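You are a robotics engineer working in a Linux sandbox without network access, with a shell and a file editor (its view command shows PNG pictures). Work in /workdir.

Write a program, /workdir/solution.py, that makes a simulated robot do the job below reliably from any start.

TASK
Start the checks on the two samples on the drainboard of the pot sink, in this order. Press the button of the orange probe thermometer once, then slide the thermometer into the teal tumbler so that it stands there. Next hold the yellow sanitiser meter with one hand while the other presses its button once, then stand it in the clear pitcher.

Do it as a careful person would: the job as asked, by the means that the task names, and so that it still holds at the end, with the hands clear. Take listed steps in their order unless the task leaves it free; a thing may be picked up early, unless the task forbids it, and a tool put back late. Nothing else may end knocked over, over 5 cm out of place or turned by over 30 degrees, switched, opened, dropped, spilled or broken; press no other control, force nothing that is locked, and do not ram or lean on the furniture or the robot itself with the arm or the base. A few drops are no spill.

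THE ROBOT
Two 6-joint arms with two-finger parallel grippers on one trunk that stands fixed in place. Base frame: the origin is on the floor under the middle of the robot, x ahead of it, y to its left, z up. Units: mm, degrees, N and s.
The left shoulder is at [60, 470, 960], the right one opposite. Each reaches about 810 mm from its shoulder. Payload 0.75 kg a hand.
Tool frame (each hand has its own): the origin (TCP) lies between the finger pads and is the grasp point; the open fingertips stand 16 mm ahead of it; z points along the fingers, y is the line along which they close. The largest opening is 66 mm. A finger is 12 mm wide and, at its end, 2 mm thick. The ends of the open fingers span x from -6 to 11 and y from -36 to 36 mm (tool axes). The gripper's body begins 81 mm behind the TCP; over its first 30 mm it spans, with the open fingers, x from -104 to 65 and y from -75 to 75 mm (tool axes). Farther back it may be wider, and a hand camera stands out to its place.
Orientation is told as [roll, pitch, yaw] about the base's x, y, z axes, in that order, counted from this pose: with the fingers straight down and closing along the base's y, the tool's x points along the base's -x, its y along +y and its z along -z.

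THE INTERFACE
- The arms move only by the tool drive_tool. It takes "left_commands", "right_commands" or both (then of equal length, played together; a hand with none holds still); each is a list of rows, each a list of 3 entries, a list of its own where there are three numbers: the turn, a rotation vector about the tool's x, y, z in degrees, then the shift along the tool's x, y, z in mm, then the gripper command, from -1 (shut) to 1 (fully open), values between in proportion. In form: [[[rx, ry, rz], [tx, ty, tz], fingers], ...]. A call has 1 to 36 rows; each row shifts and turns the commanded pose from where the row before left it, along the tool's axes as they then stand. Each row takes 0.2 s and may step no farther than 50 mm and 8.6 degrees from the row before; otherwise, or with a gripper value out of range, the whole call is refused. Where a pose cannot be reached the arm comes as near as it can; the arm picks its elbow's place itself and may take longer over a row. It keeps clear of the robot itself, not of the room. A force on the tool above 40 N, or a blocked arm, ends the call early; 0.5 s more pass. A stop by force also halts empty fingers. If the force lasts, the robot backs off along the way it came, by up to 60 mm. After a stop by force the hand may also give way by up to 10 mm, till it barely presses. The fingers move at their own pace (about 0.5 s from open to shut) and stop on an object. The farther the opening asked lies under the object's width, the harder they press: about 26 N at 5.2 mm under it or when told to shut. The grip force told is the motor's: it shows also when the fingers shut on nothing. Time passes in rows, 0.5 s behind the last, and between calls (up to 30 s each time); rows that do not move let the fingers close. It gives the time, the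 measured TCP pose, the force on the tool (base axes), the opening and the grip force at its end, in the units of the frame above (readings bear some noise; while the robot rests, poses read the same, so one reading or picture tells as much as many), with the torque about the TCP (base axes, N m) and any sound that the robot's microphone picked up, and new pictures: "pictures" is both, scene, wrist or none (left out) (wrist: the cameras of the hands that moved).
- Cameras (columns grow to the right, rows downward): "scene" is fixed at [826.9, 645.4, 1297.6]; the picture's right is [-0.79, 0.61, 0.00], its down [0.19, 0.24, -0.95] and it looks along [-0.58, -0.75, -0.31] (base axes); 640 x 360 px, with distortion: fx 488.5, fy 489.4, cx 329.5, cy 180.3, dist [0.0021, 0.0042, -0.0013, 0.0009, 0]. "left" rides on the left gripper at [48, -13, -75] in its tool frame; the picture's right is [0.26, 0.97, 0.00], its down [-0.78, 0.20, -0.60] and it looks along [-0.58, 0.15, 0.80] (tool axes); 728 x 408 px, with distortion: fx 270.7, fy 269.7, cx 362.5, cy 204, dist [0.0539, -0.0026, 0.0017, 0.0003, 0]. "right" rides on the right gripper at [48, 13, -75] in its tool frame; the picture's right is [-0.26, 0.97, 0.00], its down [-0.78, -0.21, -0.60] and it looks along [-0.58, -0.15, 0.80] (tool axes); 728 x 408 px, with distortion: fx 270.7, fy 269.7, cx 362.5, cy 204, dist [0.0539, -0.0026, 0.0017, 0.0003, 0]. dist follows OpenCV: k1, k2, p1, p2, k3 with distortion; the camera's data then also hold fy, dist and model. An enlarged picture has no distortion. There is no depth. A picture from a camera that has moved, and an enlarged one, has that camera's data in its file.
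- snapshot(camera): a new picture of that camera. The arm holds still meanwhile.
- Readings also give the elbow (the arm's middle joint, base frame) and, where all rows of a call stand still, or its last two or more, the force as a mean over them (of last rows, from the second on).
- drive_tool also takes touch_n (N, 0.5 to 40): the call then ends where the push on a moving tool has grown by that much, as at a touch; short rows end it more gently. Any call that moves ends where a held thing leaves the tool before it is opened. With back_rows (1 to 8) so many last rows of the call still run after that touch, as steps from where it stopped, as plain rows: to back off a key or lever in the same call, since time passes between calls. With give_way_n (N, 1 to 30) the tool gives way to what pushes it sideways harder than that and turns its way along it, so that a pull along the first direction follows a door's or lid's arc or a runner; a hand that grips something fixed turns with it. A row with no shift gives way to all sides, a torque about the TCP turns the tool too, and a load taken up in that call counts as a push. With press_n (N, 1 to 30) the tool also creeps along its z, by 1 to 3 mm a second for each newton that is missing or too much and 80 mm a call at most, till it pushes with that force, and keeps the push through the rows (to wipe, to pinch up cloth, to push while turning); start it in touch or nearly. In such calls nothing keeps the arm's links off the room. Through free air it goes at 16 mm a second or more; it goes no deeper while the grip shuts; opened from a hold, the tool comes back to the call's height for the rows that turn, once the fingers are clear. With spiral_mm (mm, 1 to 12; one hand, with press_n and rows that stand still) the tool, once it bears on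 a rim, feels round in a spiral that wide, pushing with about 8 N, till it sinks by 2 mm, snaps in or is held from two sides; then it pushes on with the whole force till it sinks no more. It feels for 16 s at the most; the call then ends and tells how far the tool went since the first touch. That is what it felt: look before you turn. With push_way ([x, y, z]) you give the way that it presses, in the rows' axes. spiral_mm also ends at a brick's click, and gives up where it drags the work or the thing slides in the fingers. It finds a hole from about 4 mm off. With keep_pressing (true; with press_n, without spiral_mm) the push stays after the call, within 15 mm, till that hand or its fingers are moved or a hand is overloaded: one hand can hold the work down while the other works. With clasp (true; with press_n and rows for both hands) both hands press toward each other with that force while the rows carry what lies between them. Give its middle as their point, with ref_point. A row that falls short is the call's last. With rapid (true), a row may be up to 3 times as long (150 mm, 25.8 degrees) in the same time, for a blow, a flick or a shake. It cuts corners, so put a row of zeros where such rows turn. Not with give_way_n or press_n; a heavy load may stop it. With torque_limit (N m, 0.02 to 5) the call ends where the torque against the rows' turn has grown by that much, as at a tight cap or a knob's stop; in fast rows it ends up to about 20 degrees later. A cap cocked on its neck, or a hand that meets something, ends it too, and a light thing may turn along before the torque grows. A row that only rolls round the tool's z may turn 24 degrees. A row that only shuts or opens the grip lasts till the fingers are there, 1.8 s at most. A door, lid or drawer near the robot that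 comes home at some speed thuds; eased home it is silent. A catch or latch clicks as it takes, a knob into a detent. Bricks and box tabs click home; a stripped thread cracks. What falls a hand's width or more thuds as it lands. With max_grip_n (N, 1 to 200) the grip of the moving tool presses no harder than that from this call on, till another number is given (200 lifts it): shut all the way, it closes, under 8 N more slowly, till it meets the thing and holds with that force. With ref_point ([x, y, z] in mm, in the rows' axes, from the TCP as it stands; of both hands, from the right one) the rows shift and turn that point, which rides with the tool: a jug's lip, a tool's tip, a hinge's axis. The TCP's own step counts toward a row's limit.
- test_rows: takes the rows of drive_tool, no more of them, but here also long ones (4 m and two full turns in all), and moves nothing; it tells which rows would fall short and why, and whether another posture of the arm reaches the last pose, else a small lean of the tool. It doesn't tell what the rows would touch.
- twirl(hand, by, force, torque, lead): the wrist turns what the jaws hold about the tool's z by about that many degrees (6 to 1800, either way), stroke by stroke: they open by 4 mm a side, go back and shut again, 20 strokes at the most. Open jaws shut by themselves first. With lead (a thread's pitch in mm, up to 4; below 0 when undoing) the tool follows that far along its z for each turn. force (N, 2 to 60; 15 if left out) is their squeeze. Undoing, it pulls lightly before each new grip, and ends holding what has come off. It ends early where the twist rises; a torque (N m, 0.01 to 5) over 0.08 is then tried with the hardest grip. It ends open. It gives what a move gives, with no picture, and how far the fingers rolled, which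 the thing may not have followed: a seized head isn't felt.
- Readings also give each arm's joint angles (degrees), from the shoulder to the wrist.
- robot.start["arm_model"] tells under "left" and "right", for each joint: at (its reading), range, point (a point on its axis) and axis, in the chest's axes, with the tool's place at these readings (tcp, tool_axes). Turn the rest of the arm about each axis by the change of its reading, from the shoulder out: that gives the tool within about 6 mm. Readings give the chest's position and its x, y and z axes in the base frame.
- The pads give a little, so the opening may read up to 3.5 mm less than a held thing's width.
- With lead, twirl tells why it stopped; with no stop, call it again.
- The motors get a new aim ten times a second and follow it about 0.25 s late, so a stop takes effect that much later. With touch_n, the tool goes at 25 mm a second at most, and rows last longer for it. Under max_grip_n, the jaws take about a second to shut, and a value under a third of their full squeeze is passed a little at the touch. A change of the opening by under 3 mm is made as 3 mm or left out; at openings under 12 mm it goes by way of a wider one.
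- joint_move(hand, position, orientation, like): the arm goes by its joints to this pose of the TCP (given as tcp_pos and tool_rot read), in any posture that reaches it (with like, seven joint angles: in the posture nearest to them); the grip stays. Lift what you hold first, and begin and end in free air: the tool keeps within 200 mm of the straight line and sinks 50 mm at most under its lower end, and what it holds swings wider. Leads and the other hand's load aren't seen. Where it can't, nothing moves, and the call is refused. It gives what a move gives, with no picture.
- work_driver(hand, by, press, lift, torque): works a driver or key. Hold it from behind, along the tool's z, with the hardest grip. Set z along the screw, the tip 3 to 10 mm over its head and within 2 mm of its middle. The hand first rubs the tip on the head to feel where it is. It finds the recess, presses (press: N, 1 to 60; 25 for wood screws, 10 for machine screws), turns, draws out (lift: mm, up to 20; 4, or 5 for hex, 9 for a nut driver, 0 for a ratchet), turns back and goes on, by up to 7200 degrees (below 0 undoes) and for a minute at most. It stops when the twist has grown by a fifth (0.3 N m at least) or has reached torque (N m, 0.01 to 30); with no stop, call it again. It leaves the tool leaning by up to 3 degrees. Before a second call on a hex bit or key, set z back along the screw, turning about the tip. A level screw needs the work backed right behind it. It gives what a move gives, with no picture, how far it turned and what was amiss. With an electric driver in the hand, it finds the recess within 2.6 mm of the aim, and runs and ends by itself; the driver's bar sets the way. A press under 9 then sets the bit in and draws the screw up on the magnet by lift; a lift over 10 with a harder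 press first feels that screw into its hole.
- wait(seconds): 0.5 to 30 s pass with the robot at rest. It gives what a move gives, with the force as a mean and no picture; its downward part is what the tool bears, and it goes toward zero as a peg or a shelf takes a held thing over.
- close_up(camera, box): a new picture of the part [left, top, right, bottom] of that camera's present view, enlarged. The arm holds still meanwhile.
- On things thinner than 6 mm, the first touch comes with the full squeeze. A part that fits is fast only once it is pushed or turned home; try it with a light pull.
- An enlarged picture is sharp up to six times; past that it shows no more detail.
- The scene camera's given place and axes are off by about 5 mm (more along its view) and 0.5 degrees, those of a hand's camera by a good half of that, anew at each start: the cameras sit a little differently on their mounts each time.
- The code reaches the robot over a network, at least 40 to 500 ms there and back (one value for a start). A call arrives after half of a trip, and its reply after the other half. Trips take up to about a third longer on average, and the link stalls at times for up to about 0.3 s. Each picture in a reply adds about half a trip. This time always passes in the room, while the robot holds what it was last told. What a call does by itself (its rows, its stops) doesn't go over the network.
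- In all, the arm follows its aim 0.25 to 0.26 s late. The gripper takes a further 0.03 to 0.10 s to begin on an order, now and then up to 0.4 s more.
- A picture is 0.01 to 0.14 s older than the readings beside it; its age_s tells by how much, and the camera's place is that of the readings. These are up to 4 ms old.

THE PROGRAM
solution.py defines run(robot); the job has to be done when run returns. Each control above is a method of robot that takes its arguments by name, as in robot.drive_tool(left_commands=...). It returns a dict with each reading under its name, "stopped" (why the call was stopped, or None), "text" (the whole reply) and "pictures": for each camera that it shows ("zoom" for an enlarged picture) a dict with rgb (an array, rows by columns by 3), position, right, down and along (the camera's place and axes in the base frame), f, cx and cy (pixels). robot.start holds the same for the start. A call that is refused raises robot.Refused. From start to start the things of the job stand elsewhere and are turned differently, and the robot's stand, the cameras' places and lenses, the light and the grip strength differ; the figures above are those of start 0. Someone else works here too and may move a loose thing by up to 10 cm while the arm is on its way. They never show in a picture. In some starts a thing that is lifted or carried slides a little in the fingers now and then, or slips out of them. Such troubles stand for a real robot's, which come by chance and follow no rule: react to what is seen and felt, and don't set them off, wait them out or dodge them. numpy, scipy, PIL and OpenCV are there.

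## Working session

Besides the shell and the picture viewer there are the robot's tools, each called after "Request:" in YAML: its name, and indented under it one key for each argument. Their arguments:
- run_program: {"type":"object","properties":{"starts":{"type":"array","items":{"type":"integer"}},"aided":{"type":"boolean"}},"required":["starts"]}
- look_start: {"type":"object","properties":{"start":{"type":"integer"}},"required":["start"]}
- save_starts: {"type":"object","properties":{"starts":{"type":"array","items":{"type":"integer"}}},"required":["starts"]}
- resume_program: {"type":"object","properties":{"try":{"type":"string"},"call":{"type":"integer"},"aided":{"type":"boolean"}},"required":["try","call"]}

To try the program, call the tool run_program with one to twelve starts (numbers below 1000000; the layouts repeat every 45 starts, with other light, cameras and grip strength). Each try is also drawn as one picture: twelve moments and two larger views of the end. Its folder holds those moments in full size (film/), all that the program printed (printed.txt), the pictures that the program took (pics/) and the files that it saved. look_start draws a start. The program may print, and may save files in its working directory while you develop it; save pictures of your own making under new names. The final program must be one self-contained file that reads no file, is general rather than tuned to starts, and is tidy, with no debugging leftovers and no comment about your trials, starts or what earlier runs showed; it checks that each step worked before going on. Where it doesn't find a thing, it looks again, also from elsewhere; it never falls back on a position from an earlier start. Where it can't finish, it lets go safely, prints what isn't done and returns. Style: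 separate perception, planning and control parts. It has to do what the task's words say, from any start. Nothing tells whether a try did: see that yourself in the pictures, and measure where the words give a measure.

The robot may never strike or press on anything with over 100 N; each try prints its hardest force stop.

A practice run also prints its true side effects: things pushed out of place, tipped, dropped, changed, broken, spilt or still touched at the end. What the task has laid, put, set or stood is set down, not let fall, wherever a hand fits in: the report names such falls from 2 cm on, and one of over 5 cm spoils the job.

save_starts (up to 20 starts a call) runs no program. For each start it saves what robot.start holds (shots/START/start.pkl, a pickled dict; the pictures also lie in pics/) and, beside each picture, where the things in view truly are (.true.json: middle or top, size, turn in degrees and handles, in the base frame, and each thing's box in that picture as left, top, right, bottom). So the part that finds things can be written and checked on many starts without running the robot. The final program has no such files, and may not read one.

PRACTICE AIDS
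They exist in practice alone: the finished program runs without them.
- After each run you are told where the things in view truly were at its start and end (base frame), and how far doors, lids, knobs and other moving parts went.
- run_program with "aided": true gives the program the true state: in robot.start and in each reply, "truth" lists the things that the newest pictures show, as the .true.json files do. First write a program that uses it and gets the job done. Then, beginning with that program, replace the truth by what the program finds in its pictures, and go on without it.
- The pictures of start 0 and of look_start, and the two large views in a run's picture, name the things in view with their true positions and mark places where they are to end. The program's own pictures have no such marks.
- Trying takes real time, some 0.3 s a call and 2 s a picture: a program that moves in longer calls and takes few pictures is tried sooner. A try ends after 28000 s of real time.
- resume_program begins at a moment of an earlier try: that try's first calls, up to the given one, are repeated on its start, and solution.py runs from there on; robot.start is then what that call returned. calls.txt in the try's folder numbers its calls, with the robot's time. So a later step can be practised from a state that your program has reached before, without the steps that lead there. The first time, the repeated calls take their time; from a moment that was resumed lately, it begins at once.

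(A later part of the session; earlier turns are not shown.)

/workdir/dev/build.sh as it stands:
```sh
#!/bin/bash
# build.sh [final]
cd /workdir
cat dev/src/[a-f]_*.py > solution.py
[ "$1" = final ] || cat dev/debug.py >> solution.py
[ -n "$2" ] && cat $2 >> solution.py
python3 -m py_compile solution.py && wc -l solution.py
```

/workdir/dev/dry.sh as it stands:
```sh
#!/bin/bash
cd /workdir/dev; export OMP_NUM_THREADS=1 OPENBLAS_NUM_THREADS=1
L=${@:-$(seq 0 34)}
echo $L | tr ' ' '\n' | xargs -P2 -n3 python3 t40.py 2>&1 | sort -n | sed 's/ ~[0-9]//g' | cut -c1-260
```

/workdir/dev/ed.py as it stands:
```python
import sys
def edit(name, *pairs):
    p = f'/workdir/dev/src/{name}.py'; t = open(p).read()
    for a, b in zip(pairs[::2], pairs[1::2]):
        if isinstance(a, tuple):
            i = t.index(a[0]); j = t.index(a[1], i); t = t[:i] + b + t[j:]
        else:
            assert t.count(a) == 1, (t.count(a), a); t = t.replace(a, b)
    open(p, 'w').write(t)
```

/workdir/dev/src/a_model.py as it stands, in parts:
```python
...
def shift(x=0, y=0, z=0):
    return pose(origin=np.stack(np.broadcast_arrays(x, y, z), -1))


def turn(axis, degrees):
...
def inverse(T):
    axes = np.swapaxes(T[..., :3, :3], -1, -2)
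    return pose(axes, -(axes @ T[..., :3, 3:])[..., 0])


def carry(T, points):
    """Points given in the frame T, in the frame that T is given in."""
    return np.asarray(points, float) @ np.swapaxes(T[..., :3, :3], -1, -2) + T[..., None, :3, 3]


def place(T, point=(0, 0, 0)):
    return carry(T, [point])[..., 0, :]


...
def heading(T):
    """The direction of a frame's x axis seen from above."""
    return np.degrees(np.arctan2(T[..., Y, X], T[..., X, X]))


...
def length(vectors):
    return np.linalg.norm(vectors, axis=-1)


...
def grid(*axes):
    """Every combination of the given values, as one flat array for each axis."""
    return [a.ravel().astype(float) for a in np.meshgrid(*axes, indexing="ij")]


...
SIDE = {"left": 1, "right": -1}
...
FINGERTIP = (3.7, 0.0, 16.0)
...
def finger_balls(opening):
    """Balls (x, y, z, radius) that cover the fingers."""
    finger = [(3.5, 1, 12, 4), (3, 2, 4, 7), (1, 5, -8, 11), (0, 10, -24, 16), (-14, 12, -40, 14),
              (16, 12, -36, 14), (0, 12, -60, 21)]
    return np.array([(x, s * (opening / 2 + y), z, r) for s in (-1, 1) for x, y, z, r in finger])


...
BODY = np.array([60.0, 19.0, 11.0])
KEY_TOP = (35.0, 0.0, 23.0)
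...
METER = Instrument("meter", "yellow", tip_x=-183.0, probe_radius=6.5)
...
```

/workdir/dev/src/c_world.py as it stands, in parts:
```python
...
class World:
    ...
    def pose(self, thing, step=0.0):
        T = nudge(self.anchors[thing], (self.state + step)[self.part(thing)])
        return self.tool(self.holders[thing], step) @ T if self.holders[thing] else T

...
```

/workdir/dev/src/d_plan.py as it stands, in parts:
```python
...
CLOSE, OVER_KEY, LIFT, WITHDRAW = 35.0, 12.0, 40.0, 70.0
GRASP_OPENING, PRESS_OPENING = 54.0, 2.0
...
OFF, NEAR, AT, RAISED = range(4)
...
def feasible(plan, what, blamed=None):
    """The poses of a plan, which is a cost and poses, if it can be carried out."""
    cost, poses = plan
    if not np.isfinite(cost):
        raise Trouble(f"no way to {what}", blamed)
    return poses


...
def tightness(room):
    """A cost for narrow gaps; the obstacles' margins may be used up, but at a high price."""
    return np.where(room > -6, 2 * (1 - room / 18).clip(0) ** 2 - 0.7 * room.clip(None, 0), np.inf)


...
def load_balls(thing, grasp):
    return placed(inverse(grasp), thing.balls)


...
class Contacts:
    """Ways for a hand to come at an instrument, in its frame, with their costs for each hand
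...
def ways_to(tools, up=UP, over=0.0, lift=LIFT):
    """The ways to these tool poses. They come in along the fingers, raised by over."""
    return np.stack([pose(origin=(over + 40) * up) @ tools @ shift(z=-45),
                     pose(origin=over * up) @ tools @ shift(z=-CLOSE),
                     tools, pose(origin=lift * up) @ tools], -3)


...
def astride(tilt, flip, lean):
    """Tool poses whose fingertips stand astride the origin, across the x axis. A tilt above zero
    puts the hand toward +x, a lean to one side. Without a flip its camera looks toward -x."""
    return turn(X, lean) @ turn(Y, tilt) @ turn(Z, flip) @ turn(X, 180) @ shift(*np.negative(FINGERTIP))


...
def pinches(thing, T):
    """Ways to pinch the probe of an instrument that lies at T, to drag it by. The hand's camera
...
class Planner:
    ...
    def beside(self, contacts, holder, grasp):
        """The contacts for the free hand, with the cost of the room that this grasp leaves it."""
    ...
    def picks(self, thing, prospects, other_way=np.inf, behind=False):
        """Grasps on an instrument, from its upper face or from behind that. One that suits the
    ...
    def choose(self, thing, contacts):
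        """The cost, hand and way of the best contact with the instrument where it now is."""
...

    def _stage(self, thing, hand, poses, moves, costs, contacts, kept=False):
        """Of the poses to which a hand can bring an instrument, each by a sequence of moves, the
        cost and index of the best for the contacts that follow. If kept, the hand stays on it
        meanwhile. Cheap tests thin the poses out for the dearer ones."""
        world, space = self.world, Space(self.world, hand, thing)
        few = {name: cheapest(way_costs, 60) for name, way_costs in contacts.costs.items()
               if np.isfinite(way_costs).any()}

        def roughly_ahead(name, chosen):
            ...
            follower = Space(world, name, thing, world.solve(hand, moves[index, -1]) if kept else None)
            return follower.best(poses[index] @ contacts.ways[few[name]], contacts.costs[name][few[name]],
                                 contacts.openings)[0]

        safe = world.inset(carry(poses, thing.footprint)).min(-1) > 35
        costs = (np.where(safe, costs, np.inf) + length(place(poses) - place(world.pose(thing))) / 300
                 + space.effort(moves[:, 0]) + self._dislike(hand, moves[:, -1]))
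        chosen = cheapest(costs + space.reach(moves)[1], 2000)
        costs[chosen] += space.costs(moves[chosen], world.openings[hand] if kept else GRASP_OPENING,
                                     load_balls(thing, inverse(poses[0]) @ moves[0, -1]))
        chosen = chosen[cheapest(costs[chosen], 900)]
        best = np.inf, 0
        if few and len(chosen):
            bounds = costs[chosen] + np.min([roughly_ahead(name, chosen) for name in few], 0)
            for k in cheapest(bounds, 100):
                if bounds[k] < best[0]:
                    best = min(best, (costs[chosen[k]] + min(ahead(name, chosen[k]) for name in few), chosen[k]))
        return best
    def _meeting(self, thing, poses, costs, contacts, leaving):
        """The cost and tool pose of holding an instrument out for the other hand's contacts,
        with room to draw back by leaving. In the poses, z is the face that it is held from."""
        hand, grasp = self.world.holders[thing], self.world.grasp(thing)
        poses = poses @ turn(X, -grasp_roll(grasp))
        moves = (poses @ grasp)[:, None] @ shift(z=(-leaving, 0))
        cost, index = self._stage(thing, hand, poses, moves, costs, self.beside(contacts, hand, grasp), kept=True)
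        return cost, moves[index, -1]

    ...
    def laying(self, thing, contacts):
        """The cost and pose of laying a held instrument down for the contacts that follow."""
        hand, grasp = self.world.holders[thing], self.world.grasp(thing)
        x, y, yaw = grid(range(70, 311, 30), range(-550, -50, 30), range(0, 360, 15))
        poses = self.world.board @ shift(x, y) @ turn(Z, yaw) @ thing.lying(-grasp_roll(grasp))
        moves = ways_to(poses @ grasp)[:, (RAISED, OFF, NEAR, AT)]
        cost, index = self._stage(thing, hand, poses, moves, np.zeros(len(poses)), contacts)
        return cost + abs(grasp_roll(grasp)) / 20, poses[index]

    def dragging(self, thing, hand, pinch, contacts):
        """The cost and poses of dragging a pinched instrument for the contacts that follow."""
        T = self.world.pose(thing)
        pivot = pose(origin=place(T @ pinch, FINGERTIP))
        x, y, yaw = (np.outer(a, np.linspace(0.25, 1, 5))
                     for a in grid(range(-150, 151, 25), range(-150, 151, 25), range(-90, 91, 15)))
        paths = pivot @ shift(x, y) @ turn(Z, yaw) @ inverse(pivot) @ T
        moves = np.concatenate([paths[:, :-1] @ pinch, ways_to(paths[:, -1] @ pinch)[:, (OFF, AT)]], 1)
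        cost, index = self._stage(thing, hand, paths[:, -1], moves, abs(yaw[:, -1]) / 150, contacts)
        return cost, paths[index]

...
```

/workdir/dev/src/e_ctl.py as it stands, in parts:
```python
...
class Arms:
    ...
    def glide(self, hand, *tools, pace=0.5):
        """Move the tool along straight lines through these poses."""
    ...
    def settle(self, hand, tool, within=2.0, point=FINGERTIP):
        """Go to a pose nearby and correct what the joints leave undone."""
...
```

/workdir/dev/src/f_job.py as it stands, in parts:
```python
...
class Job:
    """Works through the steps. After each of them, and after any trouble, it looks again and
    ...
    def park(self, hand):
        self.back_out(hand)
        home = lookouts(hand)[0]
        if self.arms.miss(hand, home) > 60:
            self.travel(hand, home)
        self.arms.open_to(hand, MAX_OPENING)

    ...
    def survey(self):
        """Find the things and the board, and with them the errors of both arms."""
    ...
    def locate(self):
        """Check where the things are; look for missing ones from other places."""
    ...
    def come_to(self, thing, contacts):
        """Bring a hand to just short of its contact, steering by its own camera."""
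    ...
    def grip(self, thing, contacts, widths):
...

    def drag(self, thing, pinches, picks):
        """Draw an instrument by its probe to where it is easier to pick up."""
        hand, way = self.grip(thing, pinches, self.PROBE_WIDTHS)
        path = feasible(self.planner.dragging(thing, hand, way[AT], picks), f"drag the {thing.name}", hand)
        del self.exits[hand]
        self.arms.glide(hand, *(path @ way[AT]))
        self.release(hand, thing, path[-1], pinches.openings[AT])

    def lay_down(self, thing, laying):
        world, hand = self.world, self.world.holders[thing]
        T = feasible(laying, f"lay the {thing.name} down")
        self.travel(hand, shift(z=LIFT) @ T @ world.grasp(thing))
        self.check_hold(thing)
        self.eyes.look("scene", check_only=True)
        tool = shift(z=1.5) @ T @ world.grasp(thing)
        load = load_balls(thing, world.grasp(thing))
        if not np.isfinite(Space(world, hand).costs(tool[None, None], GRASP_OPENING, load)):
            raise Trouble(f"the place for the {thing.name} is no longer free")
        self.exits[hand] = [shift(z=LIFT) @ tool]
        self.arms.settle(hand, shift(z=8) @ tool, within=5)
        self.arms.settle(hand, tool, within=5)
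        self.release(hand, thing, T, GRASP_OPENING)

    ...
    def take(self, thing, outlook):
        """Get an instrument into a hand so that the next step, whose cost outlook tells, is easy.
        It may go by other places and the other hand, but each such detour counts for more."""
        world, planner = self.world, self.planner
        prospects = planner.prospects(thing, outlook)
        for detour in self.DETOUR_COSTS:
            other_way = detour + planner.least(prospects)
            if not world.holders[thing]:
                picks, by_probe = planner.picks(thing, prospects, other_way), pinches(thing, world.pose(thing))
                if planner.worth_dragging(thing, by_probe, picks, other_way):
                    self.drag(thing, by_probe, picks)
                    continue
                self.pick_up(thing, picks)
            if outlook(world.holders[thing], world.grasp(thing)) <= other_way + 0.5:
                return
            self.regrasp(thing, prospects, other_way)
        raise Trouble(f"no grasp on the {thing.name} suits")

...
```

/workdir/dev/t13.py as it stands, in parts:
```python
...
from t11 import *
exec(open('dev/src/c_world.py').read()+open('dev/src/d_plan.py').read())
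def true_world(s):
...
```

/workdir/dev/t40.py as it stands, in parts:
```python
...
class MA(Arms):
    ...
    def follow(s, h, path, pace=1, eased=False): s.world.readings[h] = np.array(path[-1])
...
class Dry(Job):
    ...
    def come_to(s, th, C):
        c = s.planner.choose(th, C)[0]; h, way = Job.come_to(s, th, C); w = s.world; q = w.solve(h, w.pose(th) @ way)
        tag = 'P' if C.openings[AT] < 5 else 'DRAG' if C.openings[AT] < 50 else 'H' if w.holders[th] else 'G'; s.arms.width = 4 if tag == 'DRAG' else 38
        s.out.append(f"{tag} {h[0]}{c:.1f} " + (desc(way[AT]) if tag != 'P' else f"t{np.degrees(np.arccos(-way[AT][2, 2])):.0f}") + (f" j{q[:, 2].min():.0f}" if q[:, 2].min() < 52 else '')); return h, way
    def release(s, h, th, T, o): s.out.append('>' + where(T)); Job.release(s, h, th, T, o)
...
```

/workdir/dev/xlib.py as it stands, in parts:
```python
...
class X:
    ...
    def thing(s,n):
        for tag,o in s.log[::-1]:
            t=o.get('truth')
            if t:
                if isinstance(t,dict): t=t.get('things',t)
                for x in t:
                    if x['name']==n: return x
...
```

Request:
run_program:
  starts: [2,6,7,8,10,11,14,15,26,29,30,31]
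  aided: true

```text
start 2: the program ran to its end; ended at 257 s after 129 calls; force stops 0; side effects: none; picture: runs/025_start2/film.png
truly, at the start (base frame, mm): probe thermometer on key middle [644.0, -196.0, 922.0], slid to -0.0 (shut 0.0, open 4.0); probe thermometer middle [552.0, -202.0, 904.0], turned -86.0 degrees; teal cup top [441.0, 94.0, 897.0], turned 101.0 degrees; sanitiser meter middle [427.0, -33.0, 904.0], turned -67.0 degrees; sanitiser meter on key middle [516.0, 4.0, 922.0], slid to -0.0 (shut 0.0, open 4.0); pitcher middle [412.0, -322.0, 977.0], turned 0.0 degrees; tumbler middle [441.0, 94.0, 956.0], turned 101.0 degrees
truly, at the end (base frame, mm): probe thermometer on key middle [464.0, 102.0, 1102.0], slid to -0.0 (shut 0.0, open 4.0); probe thermometer middle [453.0, 99.0, 1009.0], turned -74.0 degrees; teal cup top [441.0, 94.0, 897.0], turned 101.0 degrees; sanitiser meter middle [385.0, -312.0, 1004.0], turned -29.0 degrees; sanitiser meter on key middle [401.0, -284.0, 1097.0], slid to -0.0 (shut 0.0, open 4.0); pitcher sink top [380.0, -322.0, 897.0], turned 0.0 degrees; pitcher middle [412.0, -322.0, 977.0], turned 0.0 degrees; tumbler middle [441.0, 94.0, 956.0], turned 101.0 degrees
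truly, parts that move: probe thermometer on key slides from 0 (shut) to 4 (open) mm: -0 at the start, -0 to 3.9 on the way, -0 at the end; sanitiser meter on key slides from 0 (shut) to 4 (open) mm: -0 at the start, -0 to 3.3 on the way, -0 at the end

start 6: the program ran to its end; ended at 332 s after 178 calls; force stops 0; side effects: none; picture: runs/025_start6/film.png
truly, at the start (base frame, mm): probe thermometer on key middle [484.0, 227.0, 922.0], slid to -0.0 (shut 0.0, open 4.0); probe thermometer middle [525.0, 144.0, 904.0], turned 26.0 degrees; teal cup top [379.0, 321.0, 897.0], turned -90.0 degrees; sanitiser meter middle [360.0, 119.0, 904.0], turned 149.0 degrees; sanitiser meter on key middle [310.0, 37.0, 922.0], slid to -0.0 (shut 0.0, open 4.0); tumbler middle [379.0, 321.0, 956.0], turned -90.0 degrees; pitcher middle [371.0, -80.0, 977.0], turned 0.0 degrees; round tub middle [759.0, 230.0, 947.0], turned -90.0 degrees
truly, at the end (base frame, mm): probe thermometer on key middle [383.0, 297.0, 1102.0], slid to -0.0 (shut 0.0, open 4.0); probe thermometer middle [382.0, 308.0, 1009.0], turned -175.0 degrees; teal cup top [379.0, 321.0, 897.0], turned -90.0 degrees; sanitiser meter middle [341.0, -69.0, 1004.0], turned 177.0 degrees; sanitiser meter on key middle [344.0, -5.0, 1079.0], slid to -0.0 (shut 0.0, open 4.0); tumbler middle [379.0, 321.0, 956.0], turned -90.0 degrees; pitcher middle [371.0, -80.0, 977.0], turned 0.0 degrees
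truly, parts that move: probe thermometer on key slides from 0 (shut) to 4 (open) mm: -0 at the start, -0 to 2.6 on the way, -0 at the end; sanitiser meter on key slides from 0 (shut) to 4 (open) mm: -0 at the start, -0 to 4 on the way, -0 at the end
Trouble: the thermometer's button did not click
Trouble: the left arm stopped: stopped in row 8 (left hand): the held thing left the tool; the commanded pose is now the measured one
Trouble: the left arm stopped: stopped in row 14 (left hand): the held thing left the tool; the commanded pose is now the measured one

start 7: the program ran to its end; ended at 303 s after 148 calls; force stops 0; side effects: none; picture: runs/025_start7/film.png
truly, at the start (base frame, mm): probe thermometer on key middle [556.0, 125.0, 922.0], slid to -0.0 (shut 0.0, open 4.0); probe thermometer middle [565.0, 33.0, 904.0], turned 6.0 degrees; teal cup top [367.0, 190.0, 897.0], turned 123.0 degrees; sanitiser meter middle [456.0, -23.0, 904.0], turned -17.0 degrees; sanitiser meter on key middle [484.0, 70.0, 922.0], slid to -0.0 (shut 0.0, open 4.0); tumbler middle [367.0, 190.0, 956.0], turned 123.0 degrees; pitcher middle [412.0, -221.0, 977.0], turned 0.0 degrees
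truly, at the end (base frame, mm): probe thermometer on key middle [389.0, 199.0, 1102.0], slid to -0.0 (shut 0.0, open 4.0); probe thermometer middle [380.0, 193.0, 1009.0], turned -67.0 degrees; teal cup top [367.0, 190.0, 897.0], turned 123.0 degrees; sanitiser meter middle [383.0, -209.0, 1004.0], turned -14.0 degrees; sanitiser meter on key middle [391.0, -178.0, 1097.0], slid to -0.0 (shut 0.0, open 4.0); pitcher middle [412.0, -221.0, 977.0], turned 0.0 degrees; tumbler middle [367.0, 190.0, 956.0], turned 123.0 degrees
truly, parts that move: probe thermometer on key slides from 0 (shut) to 4 (open) mm: -0 at the start, -0 to 3.1 on the way, -0 at the end; sanitiser meter on key slides from 0 (shut) to 4 (open) mm: -0 at the start, -0 to 4 on the way, -0 at the end
Trouble: the left arm stopped: stopped in row 21 (left hand): the held thing left the tool; the commanded pose is now the measured one

start 8: the program ran to its end; ended at 313 s after 153 calls; force stops 0; side effects: none; picture: runs/025_start8/film.png
truly, at the start (base frame, mm): probe thermometer on key middle [498.0, 38.0, 922.0], slid to -0.0 (shut 0.0, open 4.0); probe thermometer middle [529.0, 125.0, 904.0], turned 160.0 degrees; teal cup top [412.0, 333.0, 897.0], turned 175.0 degrees; sanitiser meter middle [412.0, 85.0, 904.0], turned -167.0 degrees; sanitiser meter on key middle [434.0, -9.0, 922.0], slid to -0.0 (shut 0.0, open 4.0); pitcher middle [412.0, -115.0, 977.0], turned 0.0 degrees; tumbler middle [412.0, 333.0, 956.0], turned 175.0 degrees
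truly, at the end (base frame, mm): probe thermometer on key middle [413.0, 309.0, 1102.0], slid to -0.0 (shut 0.0, open 4.0); probe thermometer middle [413.0, 320.0, 1009.0], turned 179.0 degrees; teal cup top [412.0, 333.0, 897.0], turned 175.0 degrees; sanitiser meter middle [392.0, -110.0, 1004.0], turned -71.0 degrees; sanitiser meter on key middle [423.0, -102.0, 1097.0], slid to -0.0 (shut 0.0, open 4.0); tumbler middle [412.0, 333.0, 956.0], turned 175.0 degrees; pitcher middle [412.0, -115.0, 977.0], turned 0.0 degrees
truly, parts that move: probe thermometer on key slides from 0 (shut) to 4 (open) mm: -0 at the start, -0 to 2.5 on the way, -0 at the end; sanitiser meter on key slides from 0 (shut) to 4 (open) mm: -0 at the start, -0 to 3.9 on the way, -0 at the end
Trouble: the left arm stopped: stopped in row 5 (left hand): the held thing left the tool; the commanded pose is now the measured one

start 10: the program ran to its end; ended at 338 s after 165 calls; force stops 0; side effects: none; picture: runs/025_start10/film.png
truly, at the start (base frame, mm): probe thermometer on key middle [572.0, 123.0, 922.0], slid to -0.0 (shut 0.0, open 4.0); probe thermometer middle [555.0, 32.0, 904.0], turned -11.0 degrees; sanitiser meter middle [433.0, 41.0, 904.0], turned 180.0 degrees; sanitiser meter on key middle [433.0, -55.0, 922.0], slid to -0.0 (shut 0.0, open 4.0); pitcher middle [538.0, -228.0, 977.0], turned -8.0 degrees; tumbler middle [471.0, 233.0, 956.0], turned 118.0 degrees; glass rinser star middle [480.0, 1110.0, 909.0], slid to -0.0 (shut 0.0, open 8.0)
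truly, at the end (base frame, mm): probe thermometer on key middle [503.0, 183.0, 1091.0], slid to -0.0 (shut 0.0, open 4.0); probe thermometer middle [479.0, 223.0, 1009.0], turned 31.0 degrees; teal cup top [471.0, 233.0, 897.0], turned 118.0 degrees; sanitiser meter middle [512.0, -214.0, 1004.0], turned -32.0 degrees; sanitiser meter on key middle [528.0, -186.0, 1097.0], slid to -0.0 (shut 0.0, open 4.0); tumbler middle [471.0, 233.0, 956.0], turned 118.0 degrees; pitcher middle [538.0, -228.0, 977.0], turned -8.0 degrees
truly, parts that move: probe thermometer on key slides from 0 (shut) to 4 (open) mm: -0 at the start, -0 to 3.4 on the way, -0 at the end; sanitiser meter on key slides from 0 (shut) to 4 (open) mm: -0 at the start, -0 to 2.5 on the way, -0 at the end; glass rinser star slides from 0 (shut) to 8 (open) mm: -0 at the start, -0 to -0 on the way, -0 at the end
Trouble: the thermometer's button did not click

start 11: the program ran to its end; ended at 235 s after 122 calls; force stops 0; side effects: none; picture: runs/025_start11/film.png
truly, at the start (base frame, mm): probe thermometer on key middle [510.0, 103.0, 922.0], slid to -0.0 (shut 0.0, open 4.0); probe thermometer middle [559.0, 24.0, 904.0], turned 32.0 degrees; teal cup top [366.0, 226.0, 897.0], turned 86.0 degrees; sanitiser meter middle [412.0, 3.0, 904.0], turned 12.0 degrees; sanitiser meter on key middle [391.0, 97.0, 922.0], slid to -0.0 (shut 0.0, open 4.0); tumbler middle [366.0, 226.0, 956.0], turned 86.0 degrees; pitcher middle [412.0, -225.0, 977.0], turned 0.0 degrees
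truly, at the end (base frame, mm): probe thermometer on key middle [390.0, 225.0, 1102.0], slid to -0.0 (shut 0.0, open 4.0); probe thermometer middle [379.0, 225.0, 1009.0], turned -93.0 degrees; teal cup top [366.0, 226.0, 897.0], turned 86.0 degrees; sanitiser meter middle [379.0, -214.0, 1004.0], turned 1.0 degrees; sanitiser meter on key middle [379.0, -182.0, 1097.0], slid to -0.0 (shut 0.0, open 4.0); pitcher middle [412.0, -225.0, 977.0], turned 0.0 degrees; tumbler middle [366.0, 226.0, 956.0], turned 86.0 degrees
truly, parts that move: probe thermometer on key slides from 0 (shut) to 4 (open) mm: -0 at the start, -0 to 3.6 on the way, -0 at the end; sanitiser meter on key slides from 0 (shut) to 4 (open) mm: -0 at the start, -0 to 3 on the way, -0 at the end

start 14: the program ran to its end; ended at 333 s after 162 calls; force stops 0; side effects: none; picture: runs/025_start14/film.png
truly, at the start (base frame, mm): probe thermometer on key middle [568.0, -53.0, 922.0], slid to -0.0 (shut 0.0, open 4.0); probe thermometer middle [596.0, -141.0, 904.0], turned 18.0 degrees; teal cup top [472.0, 140.0, 897.0], turned -117.0 degrees; sanitiser meter middle [337.0, -17.0, 904.0], turned -16.0 degrees; sanitiser meter on key middle [364.0, 76.0, 922.0], slid to -0.0 (shut 0.0, open 4.0); pitcher sink top [391.0, -307.0, 897.0], turned 148.0 degrees; tumbler middle [472.0, 140.0, 956.0], turned -117.0 degrees; pitcher middle [364.0, -290.0, 977.0], turned 148.0 degrees
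truly, at the end (base frame, mm): probe thermometer on key middle [485.0, 119.0, 1102.0], slid to -0.0 (shut 0.0, open 4.0); probe thermometer middle [479.0, 129.0, 1009.0], turned -154.0 degrees; teal cup top [472.0, 140.0, 897.0], turned -117.0 degrees; sanitiser meter middle [395.0, -297.0, 1004.0], turned -29.0 degrees; sanitiser meter on key middle [412.0, -269.0, 1097.0], slid to -0.0 (shut 0.0, open 4.0); pitcher sink top [391.0, -307.0, 897.0], turned 148.0 degrees; pitcher middle [364.0, -290.0, 977.0], turned 148.0 degrees; tumbler middle [472.0, 140.0, 956.0], turned -117.0 degrees
truly, parts that move: probe thermometer on key slides from 0 (shut) to 4 (open) mm: -0 at the start, -0 to 2.9 on the way, -0 at the end; sanitiser meter on key slides from 0 (shut) to 4 (open) mm: -0 at the start, -0 to 3.6 on the way, -0 at the end
Trouble: the right hand does not see the thermometer

start 15: the program ran to its end; ended at 267 s after 140 calls; force stops 0; side effects: none; picture: runs/025_start15/film.png
truly, at the start (base frame, mm): probe thermometer on key middle [575.0, 200.0, 922.0], slid to -0.0 (shut 0.0, open 4.0); probe thermometer middle [566.0, 108.0, 904.0], turned -5.0 degrees; teal cup top [308.0, 120.0, 897.0], turned 88.0 degrees; sanitiser meter middle [380.0, 74.0, 904.0], turned 180.0 degrees; sanitiser meter on key middle [380.0, -23.0, 922.0], slid to -0.0 (shut 0.0, open 4.0); pitcher middle [412.0, -148.0, 977.0], turned 0.0 degrees; tumbler middle [308.0, 120.0, 956.0], turned 88.0 degrees
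truly, at the end (base frame, mm): probe thermometer on key middle [332.0, 125.0, 1103.0], slid to -0.0 (shut 0.0, open 4.0); probe thermometer middle [321.0, 122.0, 1009.0], turned -86.0 degrees; teal cup top [308.0, 120.0, 897.0], turned 88.0 degrees; sanitiser meter middle [369.0, -151.0, 1004.0], turned -86.0 degrees; sanitiser meter on key middle [305.0, -154.0, 1079.0], slid to -0.0 (shut 0.0, open 4.0); pitcher middle [412.0, -148.0, 977.0], turned 0.0 degrees; tumbler middle [308.0, 120.0, 956.0], turned 88.0 degrees
truly, parts that move: probe thermometer on key slides from 0 (shut) to 4 (open) mm: -0 at the start, -0 to 2.9 on the way, -0 at the end; sanitiser meter on key slides from 0 (shut) to 4 (open) mm: -0 at the start, -0 to 3.8 on the way, -0 at the end

start 26: the program ran to its end; ended at 307 s after 126 calls; force stops 0; side effects: none; picture: runs/025_start26/film.png
truly, at the start (base frame, mm): probe thermometer on key middle [554.0, 313.0, 922.0], slid to -0.0 (shut 0.0, open 4.0); probe thermometer middle [533.0, 223.0, 904.0], turned -13.0 degrees; teal cup top [424.0, 343.0, 897.0], turned 13.0 degrees; sanitiser meter middle [431.0, 142.0, 904.0], turned 180.0 degrees; sanitiser meter on key middle [431.0, 45.0, 922.0], slid to -0.0 (shut 0.0, open 4.0); tumbler middle [424.0, 343.0, 956.0], turned 13.0 degrees
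truly, at the end (base frame, mm): probe thermometer on key middle [428.0, 320.0, 1102.0], slid to -0.0 (shut 0.0, open 4.0); probe thermometer middle [426.0, 331.0, 1009.0], turned -169.0 degrees; teal cup top [424.0, 343.0, 897.0], turned 13.0 degrees; sanitiser meter middle [544.0, -123.0, 1004.0], turned 152.0 degrees; sanitiser meter on key middle [529.0, -152.0, 1097.0], slid to -0.0 (shut 0.0, open 4.0); tumbler middle [424.0, 343.0, 956.0], turned 13.0 degrees; pitcher middle [564.0, -85.0, 977.0], turned 62.0 degrees
truly, parts that move: probe thermometer on key slides from 0 (shut) to 4 (open) mm: -0 at the start, -0 to 3.9 on the way, -0 at the end; sanitiser meter on key slides from 0 (shut) to 4 (open) mm: -0 at the start, -0 to 2.4 on the way, -0 at the end

start 29: the program ran to its end; ended at 260 s after 123 calls; force stops 0; side effects: none; picture: runs/025_start29/film.png
truly, at the start (base frame, mm): probe thermometer on key middle [484.0, 19.0, 922.0], slid to -0.0 (shut 0.0, open 4.0); probe thermometer middle [525.0, 103.0, 904.0], turned 154.0 degrees; teal cup top [353.0, 149.0, 897.0], turned -66.0 degrees; sanitiser meter middle [355.0, -30.0, 904.0], turned 147.0 degrees; sanitiser meter on key middle [303.0, -111.0, 922.0], slid to -0.0 (shut 0.0, open 4.0); pitcher middle [412.0, -223.0, 977.0], turned 0.0 degrees; tumbler middle [353.0, 149.0, 956.0], turned -66.0 degrees; glass rinser star middle [380.0, 1110.0, 909.0], slid to -0.0 (shut 0.0, open 8.0)
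truly, at the end (base frame, mm): probe thermometer on key middle [343.0, 127.0, 1103.0], slid to -0.0 (shut 0.0, open 4.0); probe thermometer middle [348.0, 137.0, 1009.0], turned 158.0 degrees; teal cup top [353.0, 149.0, 897.0], turned -66.0 degrees; sanitiser meter middle [384.0, -211.0, 1004.0], turned -14.0 degrees; sanitiser meter on key middle [391.0, -180.0, 1097.0], slid to -0.0 (shut 0.0, open 4.0); pitcher middle [412.0, -223.0, 977.0], turned 0.0 degrees; tumbler middle [353.0, 149.0, 956.0], turned -66.0 degrees
truly, parts that move: probe thermometer on key slides from 0 (shut) to 4 (open) mm: -0 at the start, -0 to 3.9 on the way, -0 at the end; sanitiser meter on key slides from 0 (shut) to 4 (open) mm: -0 at the start, -0 to 3.1 on the way, -0 at the end; glass rinser star slides from 0 (shut) to 8 (open) mm: -0 at the start, -0 to -0 on the way, -0 at the end

start 30: the program ran to its end; ended at 170 s after 85 calls; force stops 0; side effects: none; picture: runs/025_start30/film.png
truly, at the start (base frame, mm): probe thermometer on key middle [533.0, -77.0, 922.0], slid to -0.0 (shut 0.0, open 4.0); probe thermometer middle [542.0, 15.0, 904.0], turned 174.0 degrees; teal cup top [390.0, 184.0, 897.0], turned -137.0 degrees; sanitiser meter middle [296.0, -29.0, 904.0], turned -177.0 degrees; sanitiser meter on key middle [302.0, -125.0, 922.0], slid to -0.0 (shut 0.0, open 4.0); pitcher middle [412.0, -254.0, 977.0], turned 0.0 degrees; tumbler middle [390.0, 184.0, 956.0], turned -137.0 degrees
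truly, at the end (base frame, mm): probe thermometer on key middle [381.0, 161.0, 1103.0], slid to -0.0 (shut 0.0, open 4.0); probe thermometer middle [386.0, 171.0, 1009.0], turned 170.0 degrees; teal cup top [390.0, 184.0, 897.0], turned -137.0 degrees; sanitiser meter middle [296.0, -29.0, 904.0], turned -177.0 degrees; sanitiser meter on key middle [302.0, -125.0, 922.0], slid to -0.0 (shut 0.0, open 4.0); pitcher middle [412.0, -254.0, 977.0], turned 0.0 degrees; tumbler middle [390.0, 184.0, 956.0], turned -137.0 degrees
truly, parts that move: probe thermometer on key slides from 0 (shut) to 4 (open) mm: -0 at the start, -0 to 3.6 on the way, -0 at the end; sanitiser meter on key slides from 0 (shut) to 4 (open) mm: -0 at the start, -0 to -0 on the way, -0 at the end
Trouble: no hand gets at the meter
Trouble: no hand gets at the meter
Trouble: no hand gets at the meter
Trouble: no hand gets at the meter
Trouble: no hand gets at the meter
Trouble: no hand gets at the meter
Trouble: no hand gets at the meter
Not done: press the meter's button; stand the meter in the pitcher

start 31: the program ran to its end; ended at 97 s after 55 calls; force stops 0; side effects: none; picture: runs/025_start31/film.png
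truly, at the start (base frame, mm): probe thermometer on key middle [642.0, 147.0, 922.0], slid to -0.0 (shut 0.0, open 4.0); probe thermometer middle [642.0, 55.0, 904.0], turned 0.0 degrees; teal cup top [511.0, 241.0, 897.0], turned -113.0 degrees; sanitiser meter middle [343.0, 130.0, 904.0], turned 165.0 degrees; sanitiser meter on key middle [317.0, 37.0, 922.0], slid to -0.0 (shut 0.0, open 4.0); pitcher middle [369.0, -132.0, 977.0], turned -2.0 degrees; tumbler middle [511.0, 241.0, 956.0], turned -113.0 degrees
truly, at the end (base frame, mm): probe thermometer on key middle [595.0, 221.0, 922.0], slid to -0.0 (shut 0.0, open 4.0); probe thermometer middle [592.0, 128.0, 904.0], turned -2.0 degrees; teal cup top [511.0, 241.0, 897.0], turned -113.0 degrees; sanitiser meter middle [343.0, 130.0, 904.0], turned 165.0 degrees; sanitiser meter on key middle [317.0, 37.0, 922.0], slid to -0.0 (shut 0.0, open 4.0); pitcher middle [369.0, -132.0, 977.0], turned -2.0 degrees; tumbler middle [511.0, 241.0, 956.0], turned -113.0 degrees
truly, parts that move: probe thermometer on key slides from 0 (shut) to 4 (open) mm: -0 at the start, -0 to 3.4 on the way, -0 at the end; sanitiser meter on key slides from 0 (shut) to 4 (open) mm: -0 at the start, -0 to -0 on the way, -0 at the end
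Trouble: the thermometer's button did not click
Trouble: no hand gets at the thermometer
Trouble: no hand gets at the thermometer
Trouble: no hand gets at the thermometer
Trouble: no hand gets at the thermometer
Trouble: no hand gets at the thermometer
Trouble: no hand gets at the thermometer
Trouble: no hand gets at the thermometer
Not done: stand the thermometer in the tumbler; press the meter's button; stand the meter in the pitcher
```

```bash
cd /workdir/dev; cat > x.py <<'E'
from ed import edit
edit('d_plan',
('def presses():', 'def astride('), '''def touches(point):
    """Ways for the shut fingers to come down on a point of the face, with their lowest corner."""
    tilt, lean, spin = grid((0, 15, 30, 43, 55), range(0, 360, 15), range(0, 360, 20))
    tilt, lean, spin = (a[(tilt > 0) | (lean == 0)] for a in (tilt, lean, spin))
    tools = turn(Z, lean) @ turn(Y, tilt) @ turn(Z, spin) @ turn(X, 180)
    lowest = FINGERTIP + np.tanh(-4 * tools[:, Z, :3]) * (4.5, 2.5, 0)
    ways = ways_to(shift(*point) @ tools @ pose(origin=-lowest), over=OVER_KEY, lift=OVER_KEY)
    return Contacts(ways, dict.fromkeys(SIDE, (tilt / 40) ** 2 + (tools[:, Z, Y] / 0.7) ** 4), (PRESS_OPENING,) * 4)


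def slides():
    """Ways to rest the fingertips on the middle of the body, clear of the button, to slide it."""
    contacts = touches((-5, 0, BODY[Z]))
    fingers = finger_balls(PRESS_OPENING)
    gaps = length(carry(contacts.ways[:, AT], fingers[:, :3]) - KEY_TOP) - fingers[:, 3]
    costs = contacts.costs["left"] + tightness(gaps.min(-1) - 18) + 2
    return Contacts(contacts.ways, dict.fromkeys(SIDE, costs), contacts.openings)


''',
'    PRESSES = presses()\n', '    PRESSES, SLIDES = touches(KEY_TOP), slides()\n')
E
python3 x.py; cat > x4.py <<'E'

def _work(self):
    w, a = self.world, self.arms; self.survey(); th = METER
    for depth in (4, 8):
        hand, way = self.come_to(th, self.planner.SLIDES)
        T = w.pose(th); a.settle(hand, T @ way[RAISED]); tool = shift(z=-depth) @ T @ way[AT]
        a.glide(hand, tool); a.glide(hand, shift(40) @ tool); a.glide(hand, shift(40, 0, 20) @ tool)
        self.exits[hand] = [shift(40) @ T @ way[OFF]]; self.park(hand); self.locate(); print(depth, place(T), heading(T), place(w.pose(th)), heading(w.pose(th)))
Job.work = _work
E
cd ..; dev/build.sh debug dev/x4.py
```

```text
2064 solution.py
```

Request:
run_program:
  starts: [30]
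  aided: true

```text
start 30: the program ran to its end; ended at 70 s after 39 calls; force stops 0; side effects: none; picture: runs/026_start30/film.png
truly, at the start (base frame, mm): probe thermometer on key middle [533.0, -77.0, 922.0], slid to -0.0 (shut 0.0, open 4.0); probe thermometer middle [542.0, 15.0, 904.0], turned 174.0 degrees; teal cup top [390.0, 184.0, 897.0], turned -137.0 degrees; sanitiser meter middle [296.0, -29.0, 904.0], turned -177.0 degrees; sanitiser meter on key middle [302.0, -125.0, 922.0], slid to -0.0 (shut 0.0, open 4.0); pitcher middle [412.0, -254.0, 977.0], turned 0.0 degrees; tumbler middle [390.0, 184.0, 956.0], turned -137.0 degrees
truly, at the end (base frame, mm): probe thermometer on key middle [533.0, -77.0, 922.0], slid to -0.0 (shut 0.0, open 4.0); probe thermometer middle [542.0, 15.0, 904.0], turned 174.0 degrees; teal cup top [390.0, 184.0, 897.0], turned -137.0 degrees; sanitiser meter middle [374.0, -25.0, 904.0], turned -175.0 degrees; sanitiser meter on key middle [382.0, -121.0, 922.0], slid to -0.0 (shut 0.0, open 4.0); pitcher middle [412.0, -254.0, 977.0], turned 0.0 degrees; tumbler middle [390.0, 184.0, 956.0], turned -137.0 degrees
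truly, parts that move: probe thermometer on key slides from 0 (shut) to 4 (open) mm: -0 at the start, -0 to -0 on the way, -0 at the end; sanitiser meter on key slides from 0 (shut) to 4 (open) mm: -0 at the start, -0 to -0 on the way, -0 at the end
4 [298.7 -96.1 904. ] -87.02772081146529 [338.  -93.5 904. ] -85.72244979420817
8 [338.2 -93.3 904. ] -86.2314735445339 [379.3 -91.8 904. ] -85.71292245326335
```

```bash
cd /workdir/dev; cat > x.py <<'E'
from ed import edit
edit('d_plan',
'''    """Ways to rest the fingertips on the middle of the body, clear of the button, to slide it."""
    contacts = touches((-5, 0, BODY[Z]))
''', '''    """Ways to bear on the middle of the face, clear of the button, to slide an instrument."""
    contacts = touches((-5, 0, BODY[Z] - 5))
''',
'tightness(gaps.min(-1) - 18) + 2', 'tightness(gaps.min(-1) - 15) + 1',
'    def _stage(self, thing, hand, poses, moves, costs, contacts, kept=False):', '    def _stage(self, thing, hand, poses, moves, opening, costs, contacts, kept=False):',
'''space.costs(moves[chosen], world.openings[hand] if kept else GRASP_OPENING,
                                     load_balls(thing, inverse(poses[0]) @ moves[0, -1]))''',
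'space.costs(moves[chosen], opening, load_balls(thing, inverse(poses[0]) @ moves[0, -1]))',
'        cost, index = self._stage(thing, hand, poses, moves, costs, self.beside(contacts, hand, grasp), kept=True)\n',
'''        contacts = self.beside(contacts, hand, grasp)
        cost, index = self._stage(thing, hand, poses, moves, 2 * BODY[Y], costs, contacts, kept=True)
''',
'moves, np.zeros(len(poses)), contacts)', 'moves, GRASP_OPENING, np.zeros(len(poses)), contacts)')
t = open('src/d_plan.py').read(); i = t.index('    def dragging(')
open('src/d_plan.py', 'w').write(t[:i] + '''    def dragging(self, thing, hand, hold, opening, contacts):
        """The cost and poses of dragging an instrument for the contacts that follow. A hold on
        its probe can turn it as well."""
        T = self.world.pose(thing)
        pivot = pose(origin=place(T @ hold, FINGERTIP))
        turns = range(-90, 91, 15) if place(hold, FINGERTIP)[X] < -BODY[X] else (0,)
        x, y, yaw = (np.outer(a, np.linspace(0.25, 1, 5))
                     for a in grid(range(-150, 151, 25), range(-150, 151, 25), turns))
        paths = pivot @ shift(x, y) @ turn(Z, yaw) @ inverse(pivot) @ T
        moves = np.concatenate([paths[:, :-1] @ hold, ways_to(paths[:, -1] @ hold)[:, (OFF, AT)]], 1)
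        cost, index = self._stage(thing, hand, paths[:, -1], moves, opening, abs(yaw[:, -1]) / 150, contacts)
        return cost, paths[index]

    def drag_holds(self, thing, picks, other_way):
        """The contacts by which to drag an instrument, if that is better than to pick it up as it lies."""
        best, least = None, self.choose(thing, picks)[0] - 1
        for holds in (pinches(thing, self.world.pose(thing)), self.SLIDES) * (thing in self.world.flat):
            cost, hand, way = self.choose(thing, holds)
            if cost + other_way < least:
                cost += self.dragging(thing, hand, way[AT], holds.openings[AT], picks)[0]
                if cost < least:
                    best, least = holds, cost
        return best


''')
edit('f_job',
('    def drag(self', '    def lay_down('), '''    def drag(self, thing, holds, picks):
        """Draw an instrument, by its face or its probe, to where it is easier to pick up."""
        world, arms = self.world, self.arms
        if holds is self.planner.SLIDES:
            hand, way = self.come_to(thing, holds)
            arms.settle(hand, world.pose(thing) @ way[RAISED], within=3)
            arms.glide(hand, world.pose(thing) @ way[AT])
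        else:
            hand, way = self.grip(thing, holds, self.PROBE_WIDTHS)
        dragging = self.planner.dragging(thing, hand, way[AT], holds.openings[AT], picks)
        path = feasible(dragging, f"drag the {thing.name}", hand)
        del self.exits[hand]
        arms.glide(hand, *(path @ way[AT]))
        self.release(hand, thing, path[-1], holds.openings[AT])

''',
('                picks, by_probe = ', '                    continue'), '''                picks = planner.picks(thing, prospects, other_way)
                holds = planner.drag_holds(thing, picks, other_way)
                if holds:
                    self.drag(thing, holds, picks)
''')
E
python3 x.py; sed -i "s/tag = 'P' if C.openings\[AT\] < 5/tag = 'SLIDE' if C is s.planner.SLIDES else 'P' if C.openings[AT] < 5/; s/if tag != 'P' else/if tag not in 'P SLIDE'.split() else/" t40.py; ./dry.sh 3 5 10 13 14 18 23 30 31 34 0 21; cd ../runs; for r in 025_start6 025_start10 025_start14 025_start31; do echo $r; grep -m1 -A14 "TROUBLE" $r/dev.txt | grep "TROUBLE\|see.*thermo" | cut -c1-150; done
```

```text
0 P r1.7 t43 j52 G r5.4 -25/20/0A j43 M3.4(371,13,140)z150r90 H l0.3 10/10/0A180 I0.0 | G r2.6 10/-30/0A M2.0(360,-42,140)z55r0 P l1.3 t43 >(360,-17,134) G r2.1 10/10/8A j49 I0.6 | 12s
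3 P l1.8 t30 j45 DRAG l1.9 -110/11/-27B j46 >(515,126,97) G l2.6 -8/10/8A j50 I0.0 | G l6.0 10/-30/-8B M2.8(453,52,-56)z55r-0 P r2.7 t55 M5.4(424,24,-41)z210r41 H r3.0 44/-0/0A180 I1.6 | 12s
5 P l2.2 t43 DRAG l0.7 -110/-21/-15B >(496,176,59) G l0.9 -8/-0/0A j46 I0.0 | G l2.8 10/-30/0A M1.9(405,115,-99)z55r0 P r1.3 t43 >(407,-0,-104) G r1.4 10/20/0A I0.9 | 12s
10 P l1.1 t30 SLIDE l2.3 t30 >(516,64,79) G l1.6 -8/30/8A I0.2 | G l3.9 10/-40/8A M1.3(460,-42,-100)z55r-30 P r0.6 t15 >(460,-17,-75) G r2.2 10/20/-8A j50 I0.8 | 13s
13 P r2.8 t43 G l4.3 -42/-40/0B j51 >(327,-12,-105) G l2.4 -8/-10/0A I0.8 | G l2.7 10/-30/0A j52 M2.2(417,-37,-120)z55r-30 P r1.4 t43 >(357,-42,-105) G r0.8 10/10/0A I0.5 | 14s
14 P r1.3 t43 DRAG r1.5 -110/-0/-27B >(429,-11,108) G l1.2 -8/20/0A j45 I0.1 | G r3.1 10/-30/0A M1.9(357,26,80)z55r-0 P l1.3 t43 >(357,-84,135) G r1.0 10/10/0A I0.5 | 13s
18 P l1.5 t43 DRAG l1.2 -110/-11/-27B >(544,293,91) G l0.3 -8/10/0A I0.0 | G l5.4 10/-0/-8A >(462,340,-179) G l3.1 10/-20/0A M5.0(405,159,-179)z95r-0 P r3.0 t55 M4.5(468,-5,-90)z270r0 H r1.5 28/20/0A180 I0.5 | 15s
21 P r0.7 t30 G r3.7 28/30/0A >(357,-92,-104) G r1.2 -8/-0/0A I1.1 | G r4.6 -8/10/0A >(417,-151,-59) G r2.3 10/-30/0A M2.6(357,-92,160)z55r-0 P l1.4 t43 >(357,-92,150) G r1.0 10/10/0A I0.5 | 12s
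23 P l3.0 t55 j51 DRAG l2.7 -110/-13/38B j46 >(461,101,-140) G l1.0 -8/10/-8A I0.0 | G l6.5 10/-31/15A M2.3(478,119,-81)z55r-30 P r0.9 t30 >(418,95,-106) G r2.4 28/30/-8A I0.4 | 13s
30 P r0.7 t30 G r5.0 44/20/-8A j50 >(416,44,-135) G l1.3 10/-0/-8A j50 I0.0 | SLIDE r1.6 t15 >(350,-90,-86) G l2.7 10/-30/0A M2.1(356,-96,-120)z55r-30 P r1.4 t43 >(356,-76,-90) G r0.9 10/10/0A I0.5 | 13s
31 P l1.9 t43 DRAG r3.4 -160/-36/-38B j49 >(512,90,120) G l0.5 -8/20/0A I0.0 | G l3.4 -8/-30/0A M1.6(357,56,-119)z55r-30 P r0.8 t30 >(356,81,-104) G r1.8 28/20/0A I0.4 | 11s
34 P l1.3 t43 SLIDE l2.5 t43 >(562,263,72) G l0.9 -8/-0/8A I0.0 | G l2.4 10/-30/0A M3.2(356,56,-119)z55r-0 P r1.3 t43 >(356,51,-104) G r1.0 10/20/0A I0.6 | 13s
025_start6
[32 46] TROUBLE the thermometer's button did not click
[35 51]   see scene thermometer True  (q0.84 d[ 0  0 -3 -1  0  0] ok) (q0.84 d[ 0  0 -3 -1  0  0] ok) err [ 0.5 -3.9 -0. ] [ 0.3 -4.  -0. ]
025_start10
[31 52] TROUBLE the thermometer's button did not click
[34 59]   see scene thermometer True  (q0.86 d[  0   0 -10   0  -2   0] ok) (q0.86 d[  0   0 -10   0  -2   0] ok) err [  0.8 -12.5   0. ] [  0.1 -12.4
025_start14
[20 33] TROUBLE the right hand does not see the thermometer
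[25 44]   see scene thermometer True  (q0.84 d[ 0  0 -5  0  0  0] ok) (q0.84 d[ 0  0 -5  0  0  0] ok) err [ 7.2 -1.1  0. ] [ 6.4 -0.5 -0. ]
025_start31
[30 50] TROUBLE the thermometer's button did not click
[33 58]   see scene thermometer True  (q0.85 d[ 0  0 -7  1  0  0] ok) (q0.85 d[ 0  0 -7  1  0  0] ok) err [ 4.9  0.2 -0. ] [ 4.7  0.7 -0. ]
```

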